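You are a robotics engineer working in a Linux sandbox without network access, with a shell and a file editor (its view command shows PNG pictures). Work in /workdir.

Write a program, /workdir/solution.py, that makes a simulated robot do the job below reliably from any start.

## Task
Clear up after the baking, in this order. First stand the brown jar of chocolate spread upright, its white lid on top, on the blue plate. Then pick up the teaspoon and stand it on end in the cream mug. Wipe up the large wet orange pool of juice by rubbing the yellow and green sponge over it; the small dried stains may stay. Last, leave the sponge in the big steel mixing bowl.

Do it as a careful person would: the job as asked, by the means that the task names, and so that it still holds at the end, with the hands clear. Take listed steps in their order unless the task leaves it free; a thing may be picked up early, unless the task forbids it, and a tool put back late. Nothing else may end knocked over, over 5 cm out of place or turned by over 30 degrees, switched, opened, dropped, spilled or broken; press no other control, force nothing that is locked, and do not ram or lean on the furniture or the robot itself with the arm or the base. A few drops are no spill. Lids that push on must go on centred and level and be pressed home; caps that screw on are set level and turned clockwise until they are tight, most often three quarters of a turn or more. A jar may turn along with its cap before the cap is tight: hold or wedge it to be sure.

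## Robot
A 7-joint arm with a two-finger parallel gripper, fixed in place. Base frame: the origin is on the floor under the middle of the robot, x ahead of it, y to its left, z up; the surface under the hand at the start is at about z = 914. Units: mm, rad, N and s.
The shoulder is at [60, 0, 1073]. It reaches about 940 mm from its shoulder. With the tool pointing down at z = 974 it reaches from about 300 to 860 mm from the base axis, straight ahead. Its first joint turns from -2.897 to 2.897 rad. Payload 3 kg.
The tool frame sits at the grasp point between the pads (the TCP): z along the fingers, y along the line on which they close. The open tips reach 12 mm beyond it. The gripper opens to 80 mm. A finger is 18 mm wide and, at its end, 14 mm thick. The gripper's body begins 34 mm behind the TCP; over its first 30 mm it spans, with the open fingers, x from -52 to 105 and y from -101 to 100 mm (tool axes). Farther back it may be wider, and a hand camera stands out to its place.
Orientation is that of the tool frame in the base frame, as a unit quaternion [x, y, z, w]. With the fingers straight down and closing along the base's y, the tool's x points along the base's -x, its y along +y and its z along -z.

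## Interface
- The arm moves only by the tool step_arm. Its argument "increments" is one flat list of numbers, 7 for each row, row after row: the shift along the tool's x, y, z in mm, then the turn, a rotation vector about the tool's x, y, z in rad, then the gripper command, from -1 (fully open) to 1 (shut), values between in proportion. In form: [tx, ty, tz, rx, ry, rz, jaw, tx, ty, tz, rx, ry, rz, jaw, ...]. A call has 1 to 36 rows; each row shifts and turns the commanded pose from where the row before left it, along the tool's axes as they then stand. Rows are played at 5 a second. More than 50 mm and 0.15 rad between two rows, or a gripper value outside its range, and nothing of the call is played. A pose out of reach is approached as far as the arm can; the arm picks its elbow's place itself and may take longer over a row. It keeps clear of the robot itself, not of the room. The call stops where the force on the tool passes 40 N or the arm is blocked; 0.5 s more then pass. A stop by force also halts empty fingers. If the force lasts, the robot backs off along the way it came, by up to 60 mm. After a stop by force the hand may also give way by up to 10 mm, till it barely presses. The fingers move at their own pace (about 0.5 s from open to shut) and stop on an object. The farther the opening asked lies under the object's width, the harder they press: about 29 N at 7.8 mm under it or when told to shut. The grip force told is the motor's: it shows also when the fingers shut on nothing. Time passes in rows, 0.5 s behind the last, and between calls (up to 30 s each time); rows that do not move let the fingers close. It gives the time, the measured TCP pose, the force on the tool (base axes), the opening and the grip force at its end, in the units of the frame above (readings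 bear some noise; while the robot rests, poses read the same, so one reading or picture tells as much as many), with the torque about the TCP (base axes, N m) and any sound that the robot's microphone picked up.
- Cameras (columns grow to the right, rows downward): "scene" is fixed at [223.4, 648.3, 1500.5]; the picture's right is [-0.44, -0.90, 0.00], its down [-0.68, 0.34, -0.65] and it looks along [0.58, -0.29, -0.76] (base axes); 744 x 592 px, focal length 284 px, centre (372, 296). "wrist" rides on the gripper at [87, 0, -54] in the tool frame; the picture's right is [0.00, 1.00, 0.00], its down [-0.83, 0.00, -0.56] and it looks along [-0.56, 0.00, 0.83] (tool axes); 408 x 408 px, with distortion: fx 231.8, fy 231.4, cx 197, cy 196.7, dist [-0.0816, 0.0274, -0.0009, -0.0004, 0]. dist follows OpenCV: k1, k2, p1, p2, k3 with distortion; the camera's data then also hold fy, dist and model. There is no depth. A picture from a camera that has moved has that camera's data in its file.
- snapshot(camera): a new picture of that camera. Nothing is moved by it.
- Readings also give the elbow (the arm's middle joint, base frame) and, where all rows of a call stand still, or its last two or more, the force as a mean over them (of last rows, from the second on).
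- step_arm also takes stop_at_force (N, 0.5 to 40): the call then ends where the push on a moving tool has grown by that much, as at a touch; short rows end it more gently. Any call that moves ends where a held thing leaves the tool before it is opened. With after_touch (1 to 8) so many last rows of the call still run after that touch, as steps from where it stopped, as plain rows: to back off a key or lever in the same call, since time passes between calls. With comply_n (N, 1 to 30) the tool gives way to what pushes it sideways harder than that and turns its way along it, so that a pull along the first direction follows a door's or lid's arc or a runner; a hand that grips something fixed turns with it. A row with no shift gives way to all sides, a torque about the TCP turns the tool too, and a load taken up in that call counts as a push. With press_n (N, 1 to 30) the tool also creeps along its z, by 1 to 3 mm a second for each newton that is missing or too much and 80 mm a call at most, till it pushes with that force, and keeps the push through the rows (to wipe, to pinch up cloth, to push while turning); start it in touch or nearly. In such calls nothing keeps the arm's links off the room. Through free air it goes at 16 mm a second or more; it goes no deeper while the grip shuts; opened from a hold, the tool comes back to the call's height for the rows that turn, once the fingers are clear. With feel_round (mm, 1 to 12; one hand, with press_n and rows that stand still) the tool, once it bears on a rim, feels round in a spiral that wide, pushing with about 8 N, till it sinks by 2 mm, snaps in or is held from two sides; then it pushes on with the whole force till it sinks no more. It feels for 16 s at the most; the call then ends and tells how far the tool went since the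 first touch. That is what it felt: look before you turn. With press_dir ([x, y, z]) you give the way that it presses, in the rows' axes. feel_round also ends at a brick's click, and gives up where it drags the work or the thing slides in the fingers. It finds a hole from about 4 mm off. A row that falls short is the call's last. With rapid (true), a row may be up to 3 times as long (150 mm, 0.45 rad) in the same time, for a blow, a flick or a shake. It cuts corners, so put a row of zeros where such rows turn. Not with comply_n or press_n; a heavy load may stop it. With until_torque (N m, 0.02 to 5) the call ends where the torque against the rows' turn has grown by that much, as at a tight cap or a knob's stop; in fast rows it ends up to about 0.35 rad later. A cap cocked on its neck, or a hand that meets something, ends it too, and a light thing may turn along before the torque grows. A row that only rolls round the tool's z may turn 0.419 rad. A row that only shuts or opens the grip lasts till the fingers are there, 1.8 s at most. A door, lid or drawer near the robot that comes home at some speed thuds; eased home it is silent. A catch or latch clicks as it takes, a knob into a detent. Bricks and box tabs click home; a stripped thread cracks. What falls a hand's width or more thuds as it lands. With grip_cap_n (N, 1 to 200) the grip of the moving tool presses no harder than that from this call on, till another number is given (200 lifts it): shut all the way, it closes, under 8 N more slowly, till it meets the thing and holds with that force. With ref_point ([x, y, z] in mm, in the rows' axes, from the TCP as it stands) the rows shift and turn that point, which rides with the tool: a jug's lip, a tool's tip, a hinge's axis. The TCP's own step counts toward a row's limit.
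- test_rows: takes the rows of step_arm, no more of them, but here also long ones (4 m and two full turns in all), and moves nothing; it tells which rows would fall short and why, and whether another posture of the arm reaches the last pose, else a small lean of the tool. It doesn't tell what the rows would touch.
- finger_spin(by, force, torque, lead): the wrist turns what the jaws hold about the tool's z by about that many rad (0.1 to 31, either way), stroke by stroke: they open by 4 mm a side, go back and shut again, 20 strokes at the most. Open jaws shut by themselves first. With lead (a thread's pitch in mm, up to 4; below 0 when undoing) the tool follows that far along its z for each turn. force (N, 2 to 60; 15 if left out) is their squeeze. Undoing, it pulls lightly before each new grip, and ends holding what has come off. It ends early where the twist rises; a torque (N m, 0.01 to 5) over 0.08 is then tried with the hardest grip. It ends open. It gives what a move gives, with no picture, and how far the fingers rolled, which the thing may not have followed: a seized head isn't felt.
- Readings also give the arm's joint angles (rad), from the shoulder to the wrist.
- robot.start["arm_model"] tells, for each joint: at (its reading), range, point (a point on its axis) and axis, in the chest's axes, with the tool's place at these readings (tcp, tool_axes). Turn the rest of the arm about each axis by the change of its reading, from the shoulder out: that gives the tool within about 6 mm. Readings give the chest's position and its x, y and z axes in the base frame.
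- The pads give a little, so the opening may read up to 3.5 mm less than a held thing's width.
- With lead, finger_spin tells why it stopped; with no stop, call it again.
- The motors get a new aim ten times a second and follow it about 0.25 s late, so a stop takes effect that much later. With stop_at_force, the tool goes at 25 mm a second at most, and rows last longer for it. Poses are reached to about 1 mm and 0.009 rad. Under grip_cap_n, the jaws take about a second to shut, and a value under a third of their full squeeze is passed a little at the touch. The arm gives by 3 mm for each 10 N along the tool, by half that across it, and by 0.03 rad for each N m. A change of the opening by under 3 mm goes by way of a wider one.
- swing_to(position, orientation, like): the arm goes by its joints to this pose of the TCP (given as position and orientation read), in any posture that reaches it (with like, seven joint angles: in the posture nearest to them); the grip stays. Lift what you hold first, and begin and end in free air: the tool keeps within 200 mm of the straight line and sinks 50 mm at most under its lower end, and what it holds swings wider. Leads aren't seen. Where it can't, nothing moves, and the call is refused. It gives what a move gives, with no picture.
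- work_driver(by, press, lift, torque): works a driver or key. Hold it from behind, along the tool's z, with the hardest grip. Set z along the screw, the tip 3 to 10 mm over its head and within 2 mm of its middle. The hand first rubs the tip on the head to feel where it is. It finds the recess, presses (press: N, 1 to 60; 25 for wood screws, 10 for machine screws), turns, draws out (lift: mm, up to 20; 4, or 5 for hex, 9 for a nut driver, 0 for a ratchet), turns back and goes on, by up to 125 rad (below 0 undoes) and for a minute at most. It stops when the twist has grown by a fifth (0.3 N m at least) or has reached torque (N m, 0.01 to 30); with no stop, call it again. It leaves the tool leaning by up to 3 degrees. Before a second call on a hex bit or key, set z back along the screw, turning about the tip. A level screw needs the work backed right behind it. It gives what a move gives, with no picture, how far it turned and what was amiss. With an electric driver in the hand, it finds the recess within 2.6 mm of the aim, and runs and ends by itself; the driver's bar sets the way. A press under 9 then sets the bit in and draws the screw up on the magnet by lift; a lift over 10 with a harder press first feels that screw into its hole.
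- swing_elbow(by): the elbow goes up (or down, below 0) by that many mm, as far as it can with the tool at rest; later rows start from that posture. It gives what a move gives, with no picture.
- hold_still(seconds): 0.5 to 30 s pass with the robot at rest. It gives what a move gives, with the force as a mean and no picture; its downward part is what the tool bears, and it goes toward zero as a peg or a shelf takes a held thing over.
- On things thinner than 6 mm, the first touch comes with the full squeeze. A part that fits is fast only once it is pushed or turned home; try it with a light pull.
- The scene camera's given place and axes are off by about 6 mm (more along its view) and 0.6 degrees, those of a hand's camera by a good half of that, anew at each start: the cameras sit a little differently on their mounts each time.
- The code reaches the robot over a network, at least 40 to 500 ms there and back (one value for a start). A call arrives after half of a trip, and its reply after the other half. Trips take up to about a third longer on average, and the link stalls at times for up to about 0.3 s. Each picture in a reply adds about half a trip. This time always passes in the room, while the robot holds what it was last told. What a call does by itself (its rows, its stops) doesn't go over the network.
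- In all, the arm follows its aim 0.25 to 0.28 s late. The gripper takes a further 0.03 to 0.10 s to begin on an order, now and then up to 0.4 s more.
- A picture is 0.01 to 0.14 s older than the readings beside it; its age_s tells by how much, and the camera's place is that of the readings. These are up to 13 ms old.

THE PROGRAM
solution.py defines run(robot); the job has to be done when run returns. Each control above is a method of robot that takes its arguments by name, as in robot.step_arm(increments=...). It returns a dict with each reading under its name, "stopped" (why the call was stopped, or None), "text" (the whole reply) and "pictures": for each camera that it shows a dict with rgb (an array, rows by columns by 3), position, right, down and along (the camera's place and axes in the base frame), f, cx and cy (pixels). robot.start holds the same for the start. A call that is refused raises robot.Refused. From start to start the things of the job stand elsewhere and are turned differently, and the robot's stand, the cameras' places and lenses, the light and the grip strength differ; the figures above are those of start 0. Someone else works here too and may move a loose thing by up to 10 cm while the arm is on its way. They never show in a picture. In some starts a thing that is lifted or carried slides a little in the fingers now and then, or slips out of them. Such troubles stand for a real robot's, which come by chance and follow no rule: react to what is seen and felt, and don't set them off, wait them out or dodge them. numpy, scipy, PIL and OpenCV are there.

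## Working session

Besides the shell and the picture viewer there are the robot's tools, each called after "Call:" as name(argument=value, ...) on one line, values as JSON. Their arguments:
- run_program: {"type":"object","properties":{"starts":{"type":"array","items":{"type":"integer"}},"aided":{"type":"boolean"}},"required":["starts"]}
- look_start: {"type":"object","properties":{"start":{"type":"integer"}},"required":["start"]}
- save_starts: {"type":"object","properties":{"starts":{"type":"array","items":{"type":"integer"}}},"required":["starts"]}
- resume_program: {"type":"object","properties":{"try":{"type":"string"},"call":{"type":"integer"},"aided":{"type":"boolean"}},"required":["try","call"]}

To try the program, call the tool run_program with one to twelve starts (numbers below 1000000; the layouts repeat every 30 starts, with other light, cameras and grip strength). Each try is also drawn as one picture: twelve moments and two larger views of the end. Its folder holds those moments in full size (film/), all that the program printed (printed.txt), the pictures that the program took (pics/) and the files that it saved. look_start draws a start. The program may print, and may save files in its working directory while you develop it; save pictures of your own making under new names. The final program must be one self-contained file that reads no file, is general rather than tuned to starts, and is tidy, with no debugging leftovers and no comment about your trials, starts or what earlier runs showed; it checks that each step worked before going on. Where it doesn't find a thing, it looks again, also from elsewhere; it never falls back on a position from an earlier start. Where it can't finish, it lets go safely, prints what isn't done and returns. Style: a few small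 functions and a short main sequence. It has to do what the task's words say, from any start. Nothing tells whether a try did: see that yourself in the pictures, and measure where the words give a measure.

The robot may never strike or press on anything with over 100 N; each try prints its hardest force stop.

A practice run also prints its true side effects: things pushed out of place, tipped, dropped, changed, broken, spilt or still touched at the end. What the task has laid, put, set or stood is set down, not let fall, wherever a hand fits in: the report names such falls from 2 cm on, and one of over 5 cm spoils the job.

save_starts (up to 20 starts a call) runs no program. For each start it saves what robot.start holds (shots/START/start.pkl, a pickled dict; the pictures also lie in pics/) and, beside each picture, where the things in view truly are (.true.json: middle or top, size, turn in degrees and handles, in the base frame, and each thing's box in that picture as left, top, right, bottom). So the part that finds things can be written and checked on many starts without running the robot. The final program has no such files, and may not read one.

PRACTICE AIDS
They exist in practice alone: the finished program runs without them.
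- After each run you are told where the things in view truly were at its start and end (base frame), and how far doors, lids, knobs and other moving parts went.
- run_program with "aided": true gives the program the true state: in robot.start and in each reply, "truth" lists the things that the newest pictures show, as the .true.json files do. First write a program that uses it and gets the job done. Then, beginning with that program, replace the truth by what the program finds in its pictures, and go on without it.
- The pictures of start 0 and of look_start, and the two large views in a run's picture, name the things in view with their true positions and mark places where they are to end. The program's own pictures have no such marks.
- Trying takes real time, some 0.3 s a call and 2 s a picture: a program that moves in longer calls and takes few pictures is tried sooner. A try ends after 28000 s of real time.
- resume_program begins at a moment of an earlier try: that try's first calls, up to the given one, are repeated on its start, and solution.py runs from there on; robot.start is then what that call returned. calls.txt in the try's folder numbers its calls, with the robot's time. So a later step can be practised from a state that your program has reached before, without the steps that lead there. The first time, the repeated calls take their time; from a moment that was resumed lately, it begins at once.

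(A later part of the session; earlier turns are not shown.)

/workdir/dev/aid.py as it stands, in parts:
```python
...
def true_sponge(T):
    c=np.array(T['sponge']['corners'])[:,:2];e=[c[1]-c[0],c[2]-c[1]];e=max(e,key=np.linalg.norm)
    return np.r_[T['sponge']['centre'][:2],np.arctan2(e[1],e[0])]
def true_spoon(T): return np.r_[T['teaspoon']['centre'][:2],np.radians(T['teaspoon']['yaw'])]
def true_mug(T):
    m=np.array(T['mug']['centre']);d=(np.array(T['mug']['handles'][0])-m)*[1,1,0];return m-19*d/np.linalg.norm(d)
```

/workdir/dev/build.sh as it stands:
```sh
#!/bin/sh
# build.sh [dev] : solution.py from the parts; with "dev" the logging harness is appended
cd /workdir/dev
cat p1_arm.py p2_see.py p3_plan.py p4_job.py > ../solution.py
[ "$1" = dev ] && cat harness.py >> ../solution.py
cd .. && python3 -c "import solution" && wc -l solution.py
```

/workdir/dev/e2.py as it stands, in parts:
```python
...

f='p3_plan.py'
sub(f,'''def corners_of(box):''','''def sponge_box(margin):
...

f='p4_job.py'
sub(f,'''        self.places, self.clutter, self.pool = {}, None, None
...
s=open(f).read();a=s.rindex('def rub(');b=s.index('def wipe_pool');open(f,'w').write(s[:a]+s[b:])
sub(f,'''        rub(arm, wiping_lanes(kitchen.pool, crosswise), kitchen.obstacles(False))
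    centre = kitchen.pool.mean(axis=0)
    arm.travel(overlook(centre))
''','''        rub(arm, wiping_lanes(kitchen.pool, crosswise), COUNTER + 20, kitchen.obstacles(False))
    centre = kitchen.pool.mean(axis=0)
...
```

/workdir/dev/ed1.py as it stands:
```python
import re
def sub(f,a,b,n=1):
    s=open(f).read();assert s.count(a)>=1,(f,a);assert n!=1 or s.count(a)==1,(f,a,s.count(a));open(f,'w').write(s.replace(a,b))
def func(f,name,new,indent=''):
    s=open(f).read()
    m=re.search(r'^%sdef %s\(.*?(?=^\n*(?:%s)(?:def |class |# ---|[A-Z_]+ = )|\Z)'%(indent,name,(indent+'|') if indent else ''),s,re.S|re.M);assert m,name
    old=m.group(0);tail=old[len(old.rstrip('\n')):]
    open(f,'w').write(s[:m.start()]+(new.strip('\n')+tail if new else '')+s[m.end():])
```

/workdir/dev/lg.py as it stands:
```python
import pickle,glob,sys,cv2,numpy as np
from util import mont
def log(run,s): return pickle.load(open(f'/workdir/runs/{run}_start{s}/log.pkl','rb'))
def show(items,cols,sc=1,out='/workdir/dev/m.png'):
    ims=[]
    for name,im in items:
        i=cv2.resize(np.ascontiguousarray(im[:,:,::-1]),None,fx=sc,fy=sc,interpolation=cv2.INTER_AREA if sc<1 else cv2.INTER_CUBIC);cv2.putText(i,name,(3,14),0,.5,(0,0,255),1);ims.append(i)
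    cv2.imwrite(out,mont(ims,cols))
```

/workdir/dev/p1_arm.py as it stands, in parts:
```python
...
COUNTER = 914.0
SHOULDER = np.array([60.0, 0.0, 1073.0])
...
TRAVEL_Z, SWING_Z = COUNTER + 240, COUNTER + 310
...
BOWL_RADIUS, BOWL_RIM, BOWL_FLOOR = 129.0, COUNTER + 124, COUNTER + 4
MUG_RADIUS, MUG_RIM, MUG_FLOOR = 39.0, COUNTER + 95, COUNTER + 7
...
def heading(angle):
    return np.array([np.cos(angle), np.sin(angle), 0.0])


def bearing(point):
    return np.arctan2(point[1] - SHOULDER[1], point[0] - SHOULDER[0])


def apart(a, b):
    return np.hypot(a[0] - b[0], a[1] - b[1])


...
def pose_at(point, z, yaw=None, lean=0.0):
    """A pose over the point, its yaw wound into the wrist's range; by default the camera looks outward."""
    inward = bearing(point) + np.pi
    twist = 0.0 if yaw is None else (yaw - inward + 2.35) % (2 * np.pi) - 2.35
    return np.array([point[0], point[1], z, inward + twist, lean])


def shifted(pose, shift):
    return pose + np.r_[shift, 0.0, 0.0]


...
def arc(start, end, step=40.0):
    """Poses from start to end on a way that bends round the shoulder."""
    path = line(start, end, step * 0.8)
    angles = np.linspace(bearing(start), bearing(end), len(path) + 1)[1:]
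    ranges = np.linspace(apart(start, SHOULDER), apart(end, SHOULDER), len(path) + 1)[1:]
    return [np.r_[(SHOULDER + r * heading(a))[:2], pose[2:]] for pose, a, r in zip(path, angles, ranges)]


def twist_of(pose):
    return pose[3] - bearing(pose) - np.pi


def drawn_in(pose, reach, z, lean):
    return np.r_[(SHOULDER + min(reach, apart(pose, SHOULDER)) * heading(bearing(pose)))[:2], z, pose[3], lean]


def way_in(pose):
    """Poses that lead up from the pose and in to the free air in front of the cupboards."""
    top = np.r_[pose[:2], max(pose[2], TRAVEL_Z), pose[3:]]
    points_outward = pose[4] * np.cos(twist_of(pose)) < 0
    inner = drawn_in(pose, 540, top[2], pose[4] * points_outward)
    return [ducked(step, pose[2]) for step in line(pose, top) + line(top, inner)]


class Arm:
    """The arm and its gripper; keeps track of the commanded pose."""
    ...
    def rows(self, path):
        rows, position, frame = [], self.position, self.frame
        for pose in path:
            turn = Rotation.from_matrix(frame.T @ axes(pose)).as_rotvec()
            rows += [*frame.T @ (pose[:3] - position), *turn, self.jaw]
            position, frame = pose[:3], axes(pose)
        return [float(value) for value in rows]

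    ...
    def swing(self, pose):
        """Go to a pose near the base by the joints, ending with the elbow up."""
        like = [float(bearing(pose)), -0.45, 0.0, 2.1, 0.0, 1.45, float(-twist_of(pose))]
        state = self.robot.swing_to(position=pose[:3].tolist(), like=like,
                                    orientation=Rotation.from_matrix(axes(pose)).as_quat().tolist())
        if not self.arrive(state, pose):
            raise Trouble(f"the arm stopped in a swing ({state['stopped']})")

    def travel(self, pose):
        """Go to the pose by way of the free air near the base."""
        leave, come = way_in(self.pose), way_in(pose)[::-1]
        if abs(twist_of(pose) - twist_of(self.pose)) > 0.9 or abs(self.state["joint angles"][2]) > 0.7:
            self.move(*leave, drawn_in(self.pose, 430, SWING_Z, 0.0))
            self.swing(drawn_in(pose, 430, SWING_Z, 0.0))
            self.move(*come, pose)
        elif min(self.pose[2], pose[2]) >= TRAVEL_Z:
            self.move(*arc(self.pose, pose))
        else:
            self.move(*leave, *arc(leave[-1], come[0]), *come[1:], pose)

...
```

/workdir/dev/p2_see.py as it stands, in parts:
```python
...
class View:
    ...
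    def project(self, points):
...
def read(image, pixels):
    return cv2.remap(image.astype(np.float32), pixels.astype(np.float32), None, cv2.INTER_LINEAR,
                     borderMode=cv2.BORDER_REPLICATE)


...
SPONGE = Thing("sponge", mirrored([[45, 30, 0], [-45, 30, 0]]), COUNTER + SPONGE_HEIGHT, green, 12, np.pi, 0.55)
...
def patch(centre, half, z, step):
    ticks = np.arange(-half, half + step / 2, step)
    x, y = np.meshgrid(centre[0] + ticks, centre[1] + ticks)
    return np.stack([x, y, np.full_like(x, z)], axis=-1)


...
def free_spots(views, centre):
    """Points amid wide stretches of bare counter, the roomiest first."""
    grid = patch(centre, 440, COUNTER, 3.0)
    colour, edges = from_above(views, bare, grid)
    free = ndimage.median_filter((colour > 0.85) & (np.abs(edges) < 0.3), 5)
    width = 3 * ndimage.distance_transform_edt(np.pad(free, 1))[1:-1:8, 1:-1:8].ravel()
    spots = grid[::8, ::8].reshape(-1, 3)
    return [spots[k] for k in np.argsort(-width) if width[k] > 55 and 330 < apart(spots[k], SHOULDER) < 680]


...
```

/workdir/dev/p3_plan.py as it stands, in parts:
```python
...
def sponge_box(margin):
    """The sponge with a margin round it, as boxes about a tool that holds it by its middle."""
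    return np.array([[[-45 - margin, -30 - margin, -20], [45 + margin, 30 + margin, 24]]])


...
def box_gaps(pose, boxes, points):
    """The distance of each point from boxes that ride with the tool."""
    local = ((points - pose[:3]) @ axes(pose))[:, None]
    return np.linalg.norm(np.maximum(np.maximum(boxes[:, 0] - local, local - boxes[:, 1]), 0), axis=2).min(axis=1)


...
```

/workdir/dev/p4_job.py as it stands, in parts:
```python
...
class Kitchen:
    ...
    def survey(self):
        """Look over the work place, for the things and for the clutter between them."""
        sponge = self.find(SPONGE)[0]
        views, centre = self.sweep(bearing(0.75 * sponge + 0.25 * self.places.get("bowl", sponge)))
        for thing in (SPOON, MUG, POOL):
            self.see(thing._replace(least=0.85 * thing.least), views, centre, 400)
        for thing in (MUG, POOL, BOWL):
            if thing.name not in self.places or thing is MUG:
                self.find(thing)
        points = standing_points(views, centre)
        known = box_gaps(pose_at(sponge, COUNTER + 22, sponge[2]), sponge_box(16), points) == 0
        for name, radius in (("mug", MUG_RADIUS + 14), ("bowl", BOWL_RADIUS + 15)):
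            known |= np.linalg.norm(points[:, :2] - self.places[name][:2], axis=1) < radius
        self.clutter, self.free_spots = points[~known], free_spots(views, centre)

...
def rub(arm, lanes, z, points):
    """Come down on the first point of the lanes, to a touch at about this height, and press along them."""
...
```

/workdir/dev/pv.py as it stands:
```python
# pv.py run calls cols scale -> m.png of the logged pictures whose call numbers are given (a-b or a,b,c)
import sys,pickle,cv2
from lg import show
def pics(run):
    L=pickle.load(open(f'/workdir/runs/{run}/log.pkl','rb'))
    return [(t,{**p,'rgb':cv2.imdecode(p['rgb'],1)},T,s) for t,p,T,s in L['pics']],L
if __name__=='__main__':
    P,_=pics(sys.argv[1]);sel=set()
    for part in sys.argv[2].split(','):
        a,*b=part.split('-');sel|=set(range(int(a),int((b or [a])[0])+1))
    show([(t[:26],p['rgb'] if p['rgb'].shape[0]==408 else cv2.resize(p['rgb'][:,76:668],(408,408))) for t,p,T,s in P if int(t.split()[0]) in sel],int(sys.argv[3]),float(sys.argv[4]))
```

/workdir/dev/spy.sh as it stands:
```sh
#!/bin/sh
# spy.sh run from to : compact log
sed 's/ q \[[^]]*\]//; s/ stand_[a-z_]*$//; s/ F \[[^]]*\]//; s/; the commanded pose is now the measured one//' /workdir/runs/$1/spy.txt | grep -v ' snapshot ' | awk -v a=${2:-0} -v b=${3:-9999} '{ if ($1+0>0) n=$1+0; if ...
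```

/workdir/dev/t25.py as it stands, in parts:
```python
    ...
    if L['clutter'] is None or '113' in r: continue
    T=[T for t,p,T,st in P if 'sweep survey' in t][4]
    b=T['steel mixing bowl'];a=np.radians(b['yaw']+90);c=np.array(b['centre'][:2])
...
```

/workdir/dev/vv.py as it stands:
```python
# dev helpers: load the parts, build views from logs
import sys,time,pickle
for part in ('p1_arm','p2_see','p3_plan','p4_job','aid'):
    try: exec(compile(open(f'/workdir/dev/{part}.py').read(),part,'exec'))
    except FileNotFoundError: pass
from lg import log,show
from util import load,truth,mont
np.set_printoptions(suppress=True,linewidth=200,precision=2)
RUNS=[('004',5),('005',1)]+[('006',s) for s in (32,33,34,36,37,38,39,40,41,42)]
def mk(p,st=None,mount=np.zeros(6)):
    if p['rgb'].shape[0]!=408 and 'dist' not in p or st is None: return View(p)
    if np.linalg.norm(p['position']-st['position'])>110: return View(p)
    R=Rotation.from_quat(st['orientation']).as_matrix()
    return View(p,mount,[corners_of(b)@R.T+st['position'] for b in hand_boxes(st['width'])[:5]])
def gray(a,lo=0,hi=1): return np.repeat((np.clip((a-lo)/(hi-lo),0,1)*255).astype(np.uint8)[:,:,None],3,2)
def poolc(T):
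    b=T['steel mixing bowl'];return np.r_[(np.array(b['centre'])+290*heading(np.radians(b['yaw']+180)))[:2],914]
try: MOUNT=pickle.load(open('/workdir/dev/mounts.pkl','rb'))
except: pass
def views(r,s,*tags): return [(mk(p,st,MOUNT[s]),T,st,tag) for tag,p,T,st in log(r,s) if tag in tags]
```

```bash
cd /workdir
grep -n "REFUSED" runs/011_start113/spy.txt | head -4 | cut -c1-200; n=$(grep -m1 REFUSED runs/011_start113/spy.txt | cut -d' ' -f1); awk -v a=$((n-12)) -v b=$((n+14)) '{ if ($1+0>0) k=$1+0; if (k>=a && k<=b) print }' runs/011_start113/spy.txt | grep -v snapshot | sed 's/ F \[[^]]*\]//' | cut -c1-190
```

```text
87:63 swing_to REFUSED it found no way there; nothing moved @ swing travel shift_spoon stand_spoon_in_mug
119:88 swing_to REFUSED it found no way there; nothing moved @ swing travel shift_spoon stand_spoon_in_mug
172:126 swing_to REFUSED it found no way there; nothing moved @ swing travel shift_spoon stand_spoon_in_mug
204:151 swing_to REFUSED it found no way there; nothing moved @ swing travel shift_spoon stand_spoon_in_mug
   # locate spoon n=1 [ 72.93 745.32   4.3 ] score 0.74 err 2
52 step_ 93.2 [84, 771, 1007] w 36.5 0.0 q [1.5, 0.8, 0.0, 1.0, -0.0, 1.3, 0.4] @ feel reach_for grip_spoon stand_spoon_in_mug
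53 step_ 95.3 [84, 771, 976] w 36.5 0.1 q [1.5, 0.9, 0.0, 1.0, -0.0, 1.3, 0.4] @ feel reach_for grip_spoon stand_spoon_in_mug
54 step_ 97.1 [84, 770, 953] w 36.5 0.1 q [1.5, 0.9, 0.1, 1.1, -0.0, 1.2, 0.4] @ feel reach_for grip_spoon stand_spoon_in_mug
   # match spoon off [1.5 4.5] score 0.52
56 step_ 99.7 [83, 771, 930] w 36.5 0.1 q [1.5, 0.9, 0.1, 1.1, -0.0, 1.2, 0.4] @ feel touch_down grip_spoon stand_spoon_in_mug
57 step_ 101.7 [84, 771, 926] w 36.5 0.1 q [1.5, 0.9, 0.1, 1.1, -0.0, 1.2, 0.4] TOUCH @ feel touch_down grip_spoon stand_spoon_in_mug
58 step_ 103.2 [84, 771, 926] w 26.3 0.0 q [1.5, 0.9, 0.1, 1.1, -0.0, 1.2, 0.4] @ grip grip_spoon stand_spoon_in_mug
59 step_ 104.9 [84, 770, 926] w 16.4 0.1 q [1.5, 0.9, 0.1, 1.1, -0.0, 1.2, 0.4] @ grip grip_spoon stand_spoon_in_mug
60 step_ 106.4 [84, 770, 926] w 6.9 28.7 q [1.5, 0.9, 0.1, 1.1, -0.0, 1.2, 0.4] @ grip grip_spoon stand_spoon_in_mug
61 step_ 108.6 [84, 772, 1036] w 6.9 28.9 q [1.5, 0.9, 0.1, 0.9, -0.0, 1.4, 0.4] @ move back_out lift grip_spoon stand_spoon_in_mug
   # way_to_lay_spoon [-174.47  475.02  927.      6.72    0.  ]
62 step_ 113.5 [73, 429, 1225] w 6.9 28.8 q [1.5, -0.4, 0.1, 2.1, 0.0, 1.5, 0.4] @ move travel shift_spoon stand_spoon_in_mug
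63 swing_to REFUSED it found no way there; nothing moved @ swing travel shift_spoon stand_spoon_in_mug
64 step_ 118.8 [85, 772, 1036] w 6.9 29.0 q [1.5, 0.9, 0.1, 0.9, -0.1, 1.4, 0.4] @ move travel let_go
65 step_ 120.9 [84, 772, 1007] w 6.9 29.0 q [1.5, 0.9, 0.1, 0.9, -0.1, 1.3, 0.4] @ feel let_go
66 step_ 123.0 [84, 772, 977] w 6.9 29.7 q [1.5, 0.9, 0.1, 1.0, -0.1, 1.3, 0.4] @ feel let_go
67 step_ 124.9 [84, 772, 952] w 6.9 28.8 q [1.5, 0.9, 0.1, 1.1, -0.1, 1.2, 0.4] @ feel let_go
68 step_ 126.8 [84, 770, 927] w 6.9 28.9 q [1.5, 0.9, 0.1, 1.1, -0.1, 1.2, 0.4] @ feel let_go
69 step_ 127.8 [84, 770, 929] w 6.9 28.9 q [1.5, 0.9, 0.1, 1.1, -0.1, 1.2, 0.4] @ move release let_go
70 step_ 129.3 [84, 772, 929] w 36.1 0.1 q [1.5, 0.9, 0.1, 1.1, -0.1, 1.2, 0.4] @ grip release let_go
71 step_ 131.5 [85, 771, 1037] w 36.1 0.0 q [1.5, 0.8, 0.1, 0.9, -0.1, 1.4, 0.4] @ move back_out let_go
72 step_ 136.6 [73, 658, 1212] w 36.1 0.1 q [1.5, 0.1, 0.1, 1.7, -0.0, 0.9, 0.0] @ move travel find grip_spoon stand_spoon_in_mug
   # locate spoon n=1 [ 75.43 745.32   4.3 ] score 0.71 err 3
   # locate sponge n=1 [ 18.5 588.5   0. ] score 0.00 err 2
   # grips_to_stand 0 
   # grips_to_shift 13 (array([ 86.65, 770.97, 927.  ,   4.3 ,   0.  ]), 24, 36.0)
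74 step_ 139.4 [71, 659, 1215] w 36.1 0.0 q [1.5, 0.1, 0.1, 1.7, -0.0, 0.9, 0.0] @ grip reach_for grip_spoon stand_spoon_in_mug
75 step_ 144.6 [86, 774, 1038] w 36.1 0.0 q [1.5, 0.9, 0.1, 0.8, -0.1, 1.4, 0.4] @ move travel reach_for grip_spoon stand_spoon_in_mug
   # locate spoon n=1 [ 74.43 745.32   4.3 ] score 0.73 err 2
77 step_ 147.8 [86, 769, 1007] w 36.1 0.0 q [1.5, 0.8, 0.1, 1.0, -0.1, 1.3, 0.4] @ feel reach_for grip_spoon stand_spoon_in_mug
```

```bash
cd /workdir; dev/spy.sh 011_start118 | grep -n -A45 "wet_spots" | cut -c1-160; grep -h "sponge_shift\|sponge_grips\|way_to_lay" runs/011_*/spy.txt | cut -c1-130
```

```text
188:   # wet_spots area 7308
189-177 step_ 296.7 [307, 611, 1213] w 29.7 0.1 @ move travel find hold_sponge wipe_pool
190-   # locate sponge n=1 [313.5  625.     0.73] score 0.86 err 1
191-   # sponge_grips 0 
192-179 step_ 298.5 [307, 612, 1214] w 15.7 0.1 @ grip hold_sponge wipe_pool
193-   # sponge_shift [ -20.34 -118.26    0.  ]
194-180 step_ 305.9 [223, 397, 1225] w 15.7 0.0 @ move travel rub hold_sponge wipe_pool
195-181 swing 308.4 [221, 398, 1224] w 15.7 0.0 @ swing travel rub hold_sponge wipe_pool
196-182 step_ 311.8 [314, 626, 1026] w 15.7 0.1 @ move travel rub hold_sponge wipe_pool
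197-183 step_ 314.7 [314, 624, 971] w 15.7 0.1 @ feel rub hold_sponge wipe_pool
198-184 step_ 316.8 [314, 626, 958] w 15.7 0.0 TOUCH @ feel rub hold_sponge wipe_pool
199-185 step_ 319.2 [293, 507, 955] w 15.6 0.1 @ rub hold_sponge wipe_pool
200-186 step_ 320.5 [293, 505, 1013] w 15.7 0.0 @ move rub hold_sponge wipe_pool
201-187 step_ 322.9 [241, 391, 1222] w 15.7 0.0 @ move travel find hold_sponge wipe_pool
202-188 swing 325.5 [222, 399, 1224] w 15.7 0.0 @ swing travel find hold_sponge wipe_pool
203-189 step_ 327.5 [310, 614, 1213] w 15.7 0.0 @ move travel find hold_sponge wipe_pool
204-   # locate sponge n=1 [208.5 610.    0. ] score 0.00 err 134
205-   # locate sponge n=1 [287.   509.     0.73] score 0.83 err 7
206-192 step_ 331.3 [288, 509, 1214] w 15.7 0.1 @ move travel find hold_sponge wipe_pool
207-   # locate sponge n=1 [293.5 506.5   0.7] score 0.93 err 1
208-   # sponge_grips 6 (array([293.5 , 506.5 , 936.  ,   3.84,   0.  ]), 35)
209-194 step_ 333.2 [286, 509, 1214] w 79.5 0.0 @ grip reach_for hold_sponge wipe_pool
210-195 step_ 335.8 [292, 506, 1046] w 79.5 0.0 @ move travel reach_for hold_sponge wipe_pool
211-   # locate sponge n=1 [292.  506.5   0.7] score 0.93 err 1
212-197 step_ 338.3 [291, 506, 1016] w 79.5 0.1 @ feel reach_for hold_sponge wipe_pool
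213-198 step_ 340.1 [292, 506, 986] w 79.5 0.1 @ feel reach_for hold_sponge wipe_pool
214-199 step_ 341.8 [292, 506, 962] w 79.5 0.0 @ feel reach_for hold_sponge wipe_pool
215-   # match sponge off [0. 0.] score 0.89
216-201 step_ 343.7 [292, 506, 936] w 79.5 0.1 @ feel hold_sponge wipe_pool
217-202 step_ 348.0 [292, 507, 936] w 42.4 6.5 @ grip hold_sponge wipe_pool
218-203 step_ 349.9 [293, 506, 1045] w 42.4 6.6 @ move back_out lift hold_sponge wipe_pool
219-204 step_ 352.6 [239, 392, 1223] w 42.4 6.7 @ move travel rub wipe_pool
220-205 swing 354.9 [196, 325, 1224] w 42.4 6.4 @ swing travel rub wipe_pool
221-206 step_ 357.4 [196, 323, 1006] w 40.9 6.7 @ move travel rub wipe_pool
222-207 step_ 360.3 [198, 327, 948] w 40.9 7.0 @ feel rub wipe_pool
223-208 step_ 362.4 [197, 326, 935] w 41.1 7.6 TOUCH @ feel rub wipe_pool
224-209 step_ 369.0 [141, 383, 931] w 41.1 6.8 @ rub wipe_pool
225-210 step_ 370.3 [141, 381, 988] w 41.1 6.7 @ move rub wipe_pool
226-211 step_ 374.4 [253, 371, 1005] w 41.1 7.2 @ move travel rub wipe_pool
227-212 step_ 377.3 [252, 370, 947] w 41.1 7.2 @ feel rub wipe_pool
228-213 step_ 379.4 [253, 372, 934] w 41.1 7.0 TOUCH @ feel rub wipe_pool
229-214 step_ 386.9 [206, 326, 930] w 41.2 7.1 @ rub wipe_pool
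230-215 step_ 388.2 [208, 324, 990] w 40.8 6.4 @ move rub wipe_pool
231-216 step_ 391.0 [214, 429, 1212] w 40.8 7.3 @ move travel wipe_pool
232-218 step_ 394.1 [420, 178, 1214] w 40.8 6.2 @ move travel find leave_sponge_in_bowl
233-   # locate bowl n=1 [417.5 177.5   0. ] score 0.48 err 1
   # way_to_lay_spoon [211.78 537.6  929.12   7.58   0.3 ]
   # sponge_grips 0 
   # sponge_shift [-72.5  -33.82   0.  ]
   # sponge_grips 12 (array([377.5 , 547.5 , 936.  ,   5.47,   0.  ]), 26)
   # way_to_lay_spoon [-174.47  475.02  927.      6.72    0.  ]
   # way_to_lay_spoon [-174.47  475.02  927.      6.72    0.  ]
   # way_to_lay_spoon [-162.68  480.5   927.      6.72    0.  ]
   # way_to_lay_spoon [-162.68  480.5   927.      6.72    0.  ]
   # way_to_lay_spoon [-162.68  480.5   927.      6.72    0.  ]
   # way_to_lay_spoon [-162.68  480.5   927.      6.72    0.  ]
   # way_to_lay_spoon [-162.68  480.5   927.      6.72    0.  ]
   # way_to_lay_spoon [-162.68  480.5   927.      6.72    0.  ]
   # way_to_lay_spoon [-174.47  475.02  927.      6.72    0.  ]
   # way_to_lay_spoon [-174.47  475.02  927.      6.72    0.  ]
   # way_to_lay_spoon [-174.47  475.02  927.      6.72    0.  ]
   # way_to_lay_spoon [509.2  267.44 927.     5.23   0.  ]
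   # sponge_grips 0 
   # sponge_shift [-25.4  -37.15   0.  ]
   # sponge_grips 12 (array([602.  ,  14.  , 936.  ,   2.57,   0.  ]), 20)
   # way_to_lay_spoon [166.39 528.35 929.12   2.94   0.3 ]
   # sponge_grips 0 
   # sponge_shift [-19.44 -40.58   0.  ]
   # sponge_grips 12 (array([345.  , 450.  , 936.  ,   5.87,   0.  ]), 22)
   # way_to_lay_spoon [117.69 542.44 927.     2.96   0.  ]
   # sponge_grips 0 
   # sponge_shift [-16.56 -78.27   0.  ]
   # sponge_grips 12 (array([371.5 , 427.5 , 936.  ,   5.41,   0.  ]), 32)
   # way_to_lay_spoon [ 42.84 553.38 927.     3.15   0.  ]
   # sponge_grips 0 
   # sponge_shift [ -20.34 -118.26    0.  ]
   # sponge_grips 6 (array([293.5 , 506.5 , 936.  ,   3.84,   0.  ]), 35)
   # way_to_lay_spoon [184.29 518.55 929.12   2.94   0.3 ]
   # sponge_grips 4 (array([367.11, 532.85, 936.  ,   7.05,   0.  ]), 7)
   # sponge_shift [-64.49 -47.34   0.  ]
   # sponge_grips 12 (array([295.06, 478.23, 936.  ,   7.05,   0.  ]), 19)
```

```bash
cd /workdir/dev; cat > t28.py <<'E'
from vv import *
from pv import pics
import glob,os
out=[]
def plan(run,half=250):
    P,L=pics(run);S=[(mk(p,st,L['mount']),T) for t,p,T,st in P if 'sweep survey' in t][:5];V=[s[0] for s in S];T=S[-1][1]
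    c=(true_sponge(T)+true_spoon(T))/2
    g=patch(c,half,COUNTER,1.1);W=[read(v.free,v.project(g))[...,None] for v in V]
    im=(sum(w*np.dstack([read(v.picture['rgb'][...,k],v.project(g)) for k in range(3)]) for v,w in zip(V,W))/(sum(W)+1e-6)).astype(np.uint8).copy()
    C=L['clutter'];C=C[np.argsort(C[:,2])]
    for q in C: cv2.circle(im,tuple(int(x) for x in (q[:2]-g[0,0,:2])/1.1),2,(0,0,255) if q[2]<950 else (0,200,0) if q[2]<970 else (255,160,0) if q[2]<1010 else (255,0,0),-1)
    cv2.circle(im,tuple(int(x) for x in (true_mug(T)[:2]-g[0,0,:2])/1.1),35,(0,0,0),1)
    return im
if __name__=='__main__':
    show([(r,plan(r)) for r in sys.argv[1:]],3,1)
E
python3 t28.py 011_start112 011_start113 011_start115 011_start116 011_start117 011_start39; grep -h "grips_to_stand" ../runs/011_start11[2567]/spy.txt | cut -c1-40 | tr '\n' ';'
```

```text
   # grips_to_stand 0 ;   # grips_to_stand 3 (array([218.51, 55;   # grips_to_stand 0 ;   # grips_to_stand 6 (array([503.15, 27;   # grips_to_stand 0 ;   # grips_to_stand 6 (array([142.3 , 53;   # grips_to_stand 0 ;   # grips_to_stand 6 (array([144.99, 53;
```

View /workdir/dev/m.png

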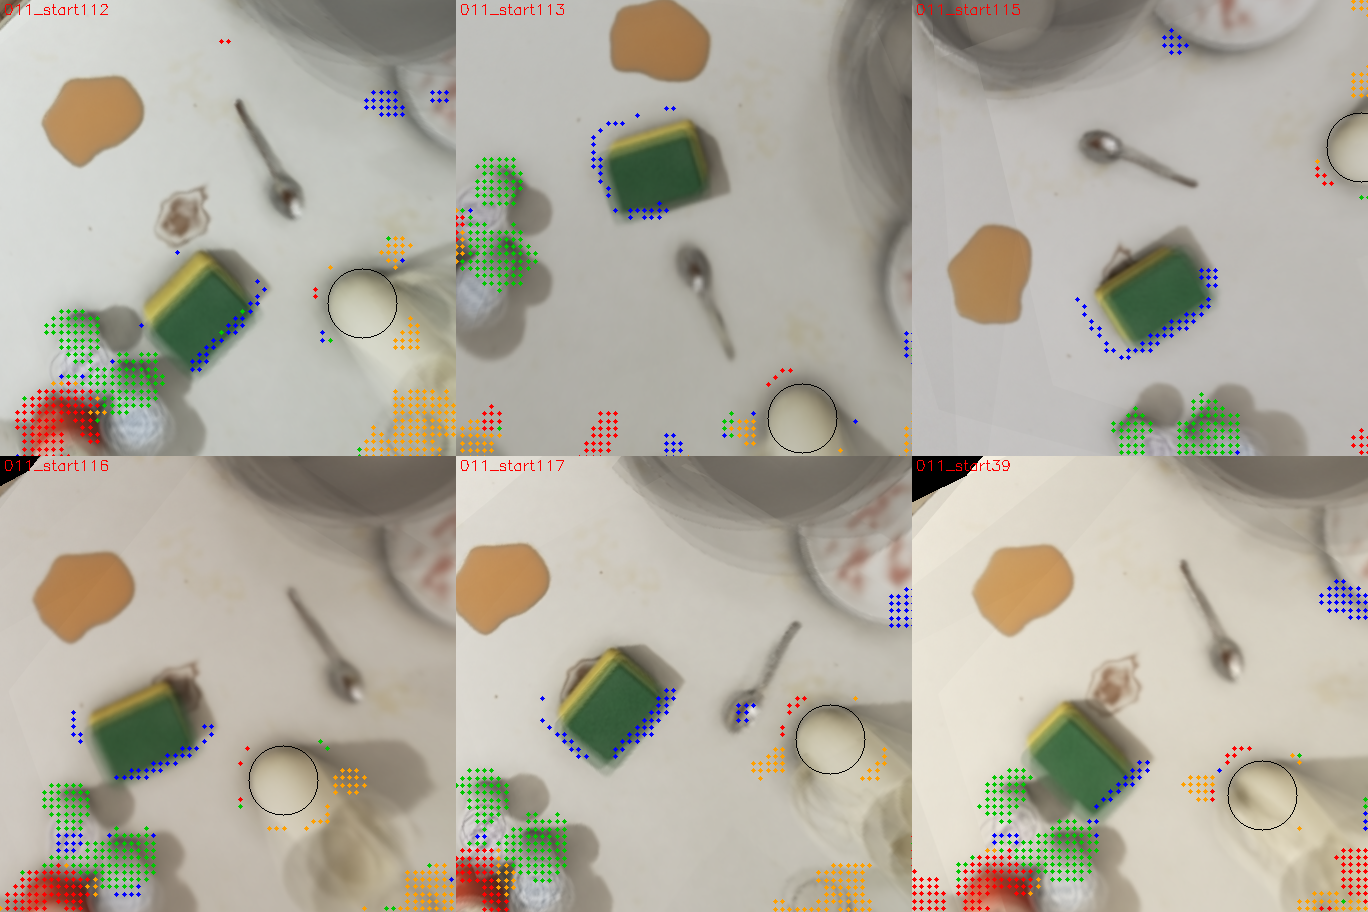

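```bash
cd /workdir/dev; cat > e3.py <<'E'
from ed1 import *
f='p4_job.py'
sub(f,'''        known = box_gaps(pose_at(sponge, COUNTER + 22, sponge[2]), sponge_box(16), points) == 0
        for name, radius in (("mug", MUG_RADIUS + 14), ("bowl", BOWL_RADIUS + 15)):
''','''        from_sponge = box_gaps(pose_at(sponge, COUNTER + 22, sponge[2]), sponge_box(0), points)
        known = from_sponge < np.where(points[:, 2] > SPONGE.z + 4, 12, 34)
        for name, radius in (("mug", MUG_RADIUS + 24), ("bowl", BOWL_RADIUS + 24)):
''')
sub('p3_plan.py','[[[-45 - margin, -30 - margin, -20], [45 + margin, 30 + margin, 24]]]','[[[-45 - margin, -30 - margin, -12], [45 + margin, 30 + margin, 24]]]')
E
python3 e3.py; cat p1_arm.py p2_see.py p3_plan.py > ../solution.py; cat >> ../solution.py <<'E'

def run(robot):
    arm=Arm(robot);print(robot.start['position'],robot.start['joint angles'])
    def hub(b,tw,reach=430): return pose_at(SHOULDER+reach*heading(b),SWING_Z,b+np.pi+tw)
    for b in (1.6,1.8,2.0,2.2,-1.3,-1.6,-1.9):
        res=[]
        for tw in (-1.8,0,1.5,3.1):
            try: arm.swing(hub(np.clip(b,-1.2,1.4),0))
            except Exception as e: res.append('home:'+str(e)[:30])
            try: arm.swing(hub(b,tw));res.append('ok '+str(np.round(arm.state['joint angles'],1)[[0,2]]))
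            except Exception as e:
                res.append(str(e)[:14])
                arm.swing(hub(np.clip(b,-1.2,1.4),tw))
                path=[p for p in arc(arm.pose,hub(b,tw,500))]
                res.append('rows:'+robot.test_rows(increments=arm.rows(path))['text'][:150])
        print(b,res)
E
```

```text
(no output)
```

Call:
run_program(starts=[113], aided=true)

```text
start 113: the program ran to its end; ended at 197 s after 72 calls; force stops 0; side effects: top sponge was laid on the spill, not wiped over it; picture: runs/012_start113/film.png
truly, at the start (base frame, mm): choc spread jar middle [320.0, 470.0, 973.0], turned 0.0 degrees; side plate middle [690.0, 403.0, 924.0], turned 99.0 degrees; teaspoon middle [72.0, 744.0, 921.0], turned -113.0 degrees; mug middle [158.0, 880.0, 961.0], turned 167.0 degrees; sponge middle [19.0, 587.0, 930.0]; steel mixing bowl middle [320.0, 470.0, 976.0], turned 0.0 degrees; can lid middle [-240.0, 680.0, 1024.0], turned 0.0 degrees; coffee pod middle [-155.0, 615.0, 936.0], turned 0.0 degrees; pod jar lid middle [-340.0, 640.0, 1028.0], turned 62.0 degrees; food can middle [-240.0, 680.0, 968.0], turned 0.0 degrees; coffee pod middle [-155.0, 690.0, 936.0], turned 40.0 degrees; pod jar middle [-340.0, 640.0, 975.0], turned 62.0 degrees
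truly, at the end (base frame, mm): choc spread jar middle [320.0, 470.0, 973.0], turned 0.0 degrees; side plate middle [690.0, 403.0, 924.0], turned 99.0 degrees; teaspoon middle [72.0, 744.0, 921.0], turned -113.0 degrees; mug middle [158.0, 880.0, 961.0], turned 167.0 degrees; sponge middle [19.0, 587.0, 930.0]; steel mixing bowl middle [320.0, 470.0, 976.0], turned 0.0 degrees
[-123.5, 469.0, 1230.1] [1.171, -0.239, 0.681, 1.861, 0.15, 1.468, 1.822]
1.6 ['ok [1.5 0.1]', 'ok [ 1.6 -0. ]', 'ok [1.6 0. ]', 'ok [1.6 0. ]']
1.8 ['ok [1.7 0.1]', 'ok [1.7 0. ]', 'ok [1.8 0. ]', 'ok [ 1.8 -0. ]']
2.0 ['it found no wa', 'rows:every row is in reach', 'it found no wa', 'rows:every row is in reach', 'it found no wa', 'rows:every row is in reach', 'it found no wa', 'rows:every row is in reach']
2.2 ['it found no wa', "rows:would fall short: row 11, 12 (row 11: the arm would meet the robot's body; short by 32.0 mm and 0.07 rad; another posture of the arm reaches the last ", 'it found no wa', "rows:would fall short: row 11, 12 (row 11: the arm would meet the robot's body; short by 11.0 mm and 0.017 rad; another posture of the arm reaches the last", 'it found no wa', "rows:would fall short: row 11, 12 (row 11: the arm would meet the robot's body; short by 11.0 mm and 0.017 rad; another posture of the arm reaches the last", 'it found no wa', "rows:would fall short: row 11, 12 (row 11: the arm would meet the robot's body; short by 11.0 mm and 0.017 rad; another posture of the arm reaches the last"]
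-1.3 ['ok [-1.3 -0. ]', 'ok [-1.3 -0. ]', 'ok [-1.3  0. ]', 'ok [-1.2 -0. ]']
-1.6 ['ok [-1.6  0. ]', 'ok [-1.6 -0. ]', 'ok [-1.5 -0.1]', 'ok [-1.5 -0.1]']
-1.9 ['ok [-1.9 -0. ]', 'ok [-1.8 -0. ]', 'ok [-1.8 -0.1]', 'ok [-1.8 -0.1]']
```

```bash
cd /workdir/dev; cat > e4.py <<'E'
from ed1 import *
f='p1_arm.py'
func(f,'drawn_in','''
def hub(pose):
    """The pose near the base, clear of the robot's own body, by which the arm swings to or from this one."""
    outward = np.clip(bearing(pose), -1.6, 1.6)
    return np.r_[(SHOULDER + 430 * heading(outward))[:2], SWING_Z, outward + np.pi + twist_of(pose), 0.0]
''')
sub(f,'''    points_outward = pose[4] * np.cos(twist_of(pose)) < 0
    inner = drawn_in(pose, 540, top[2], pose[4] * points_outward)
''','''    inner = shifted(top, min(0.0, 540 - apart(pose, SHOULDER)) * heading(bearing(pose)))
    inner[4] *= pose[4] * np.cos(twist_of(pose)) < 0    # only fingers that point outward keep their lean
''')
sub(f,'drawn_in(self.pose, 430, SWING_Z, 0.0)','hub(self.pose)')
sub(f,'drawn_in(pose, 430, SWING_Z, 0.0)','hub(pose)')
sub('p2_see.py','''    spots = grid[::8, ::8].reshape(-1, 3)
    return [spots[k] for k in np.argsort(-width) if width[k] > 55 and 330 < apart(spots[k], SHOULDER) < 680]
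''','''    spots = grid[::8, ::8].reshape(-1, 3)[np.argsort(-width)][:np.sum(width > 55)]
    return [spot for spot in spots if 330 < apart(spot, SHOULDER) < 680 and abs(bearing(spot)) < 1.85]
''')
E
python3 e4.py; ./build.sh dev
```

```text
1189 solution.py
```

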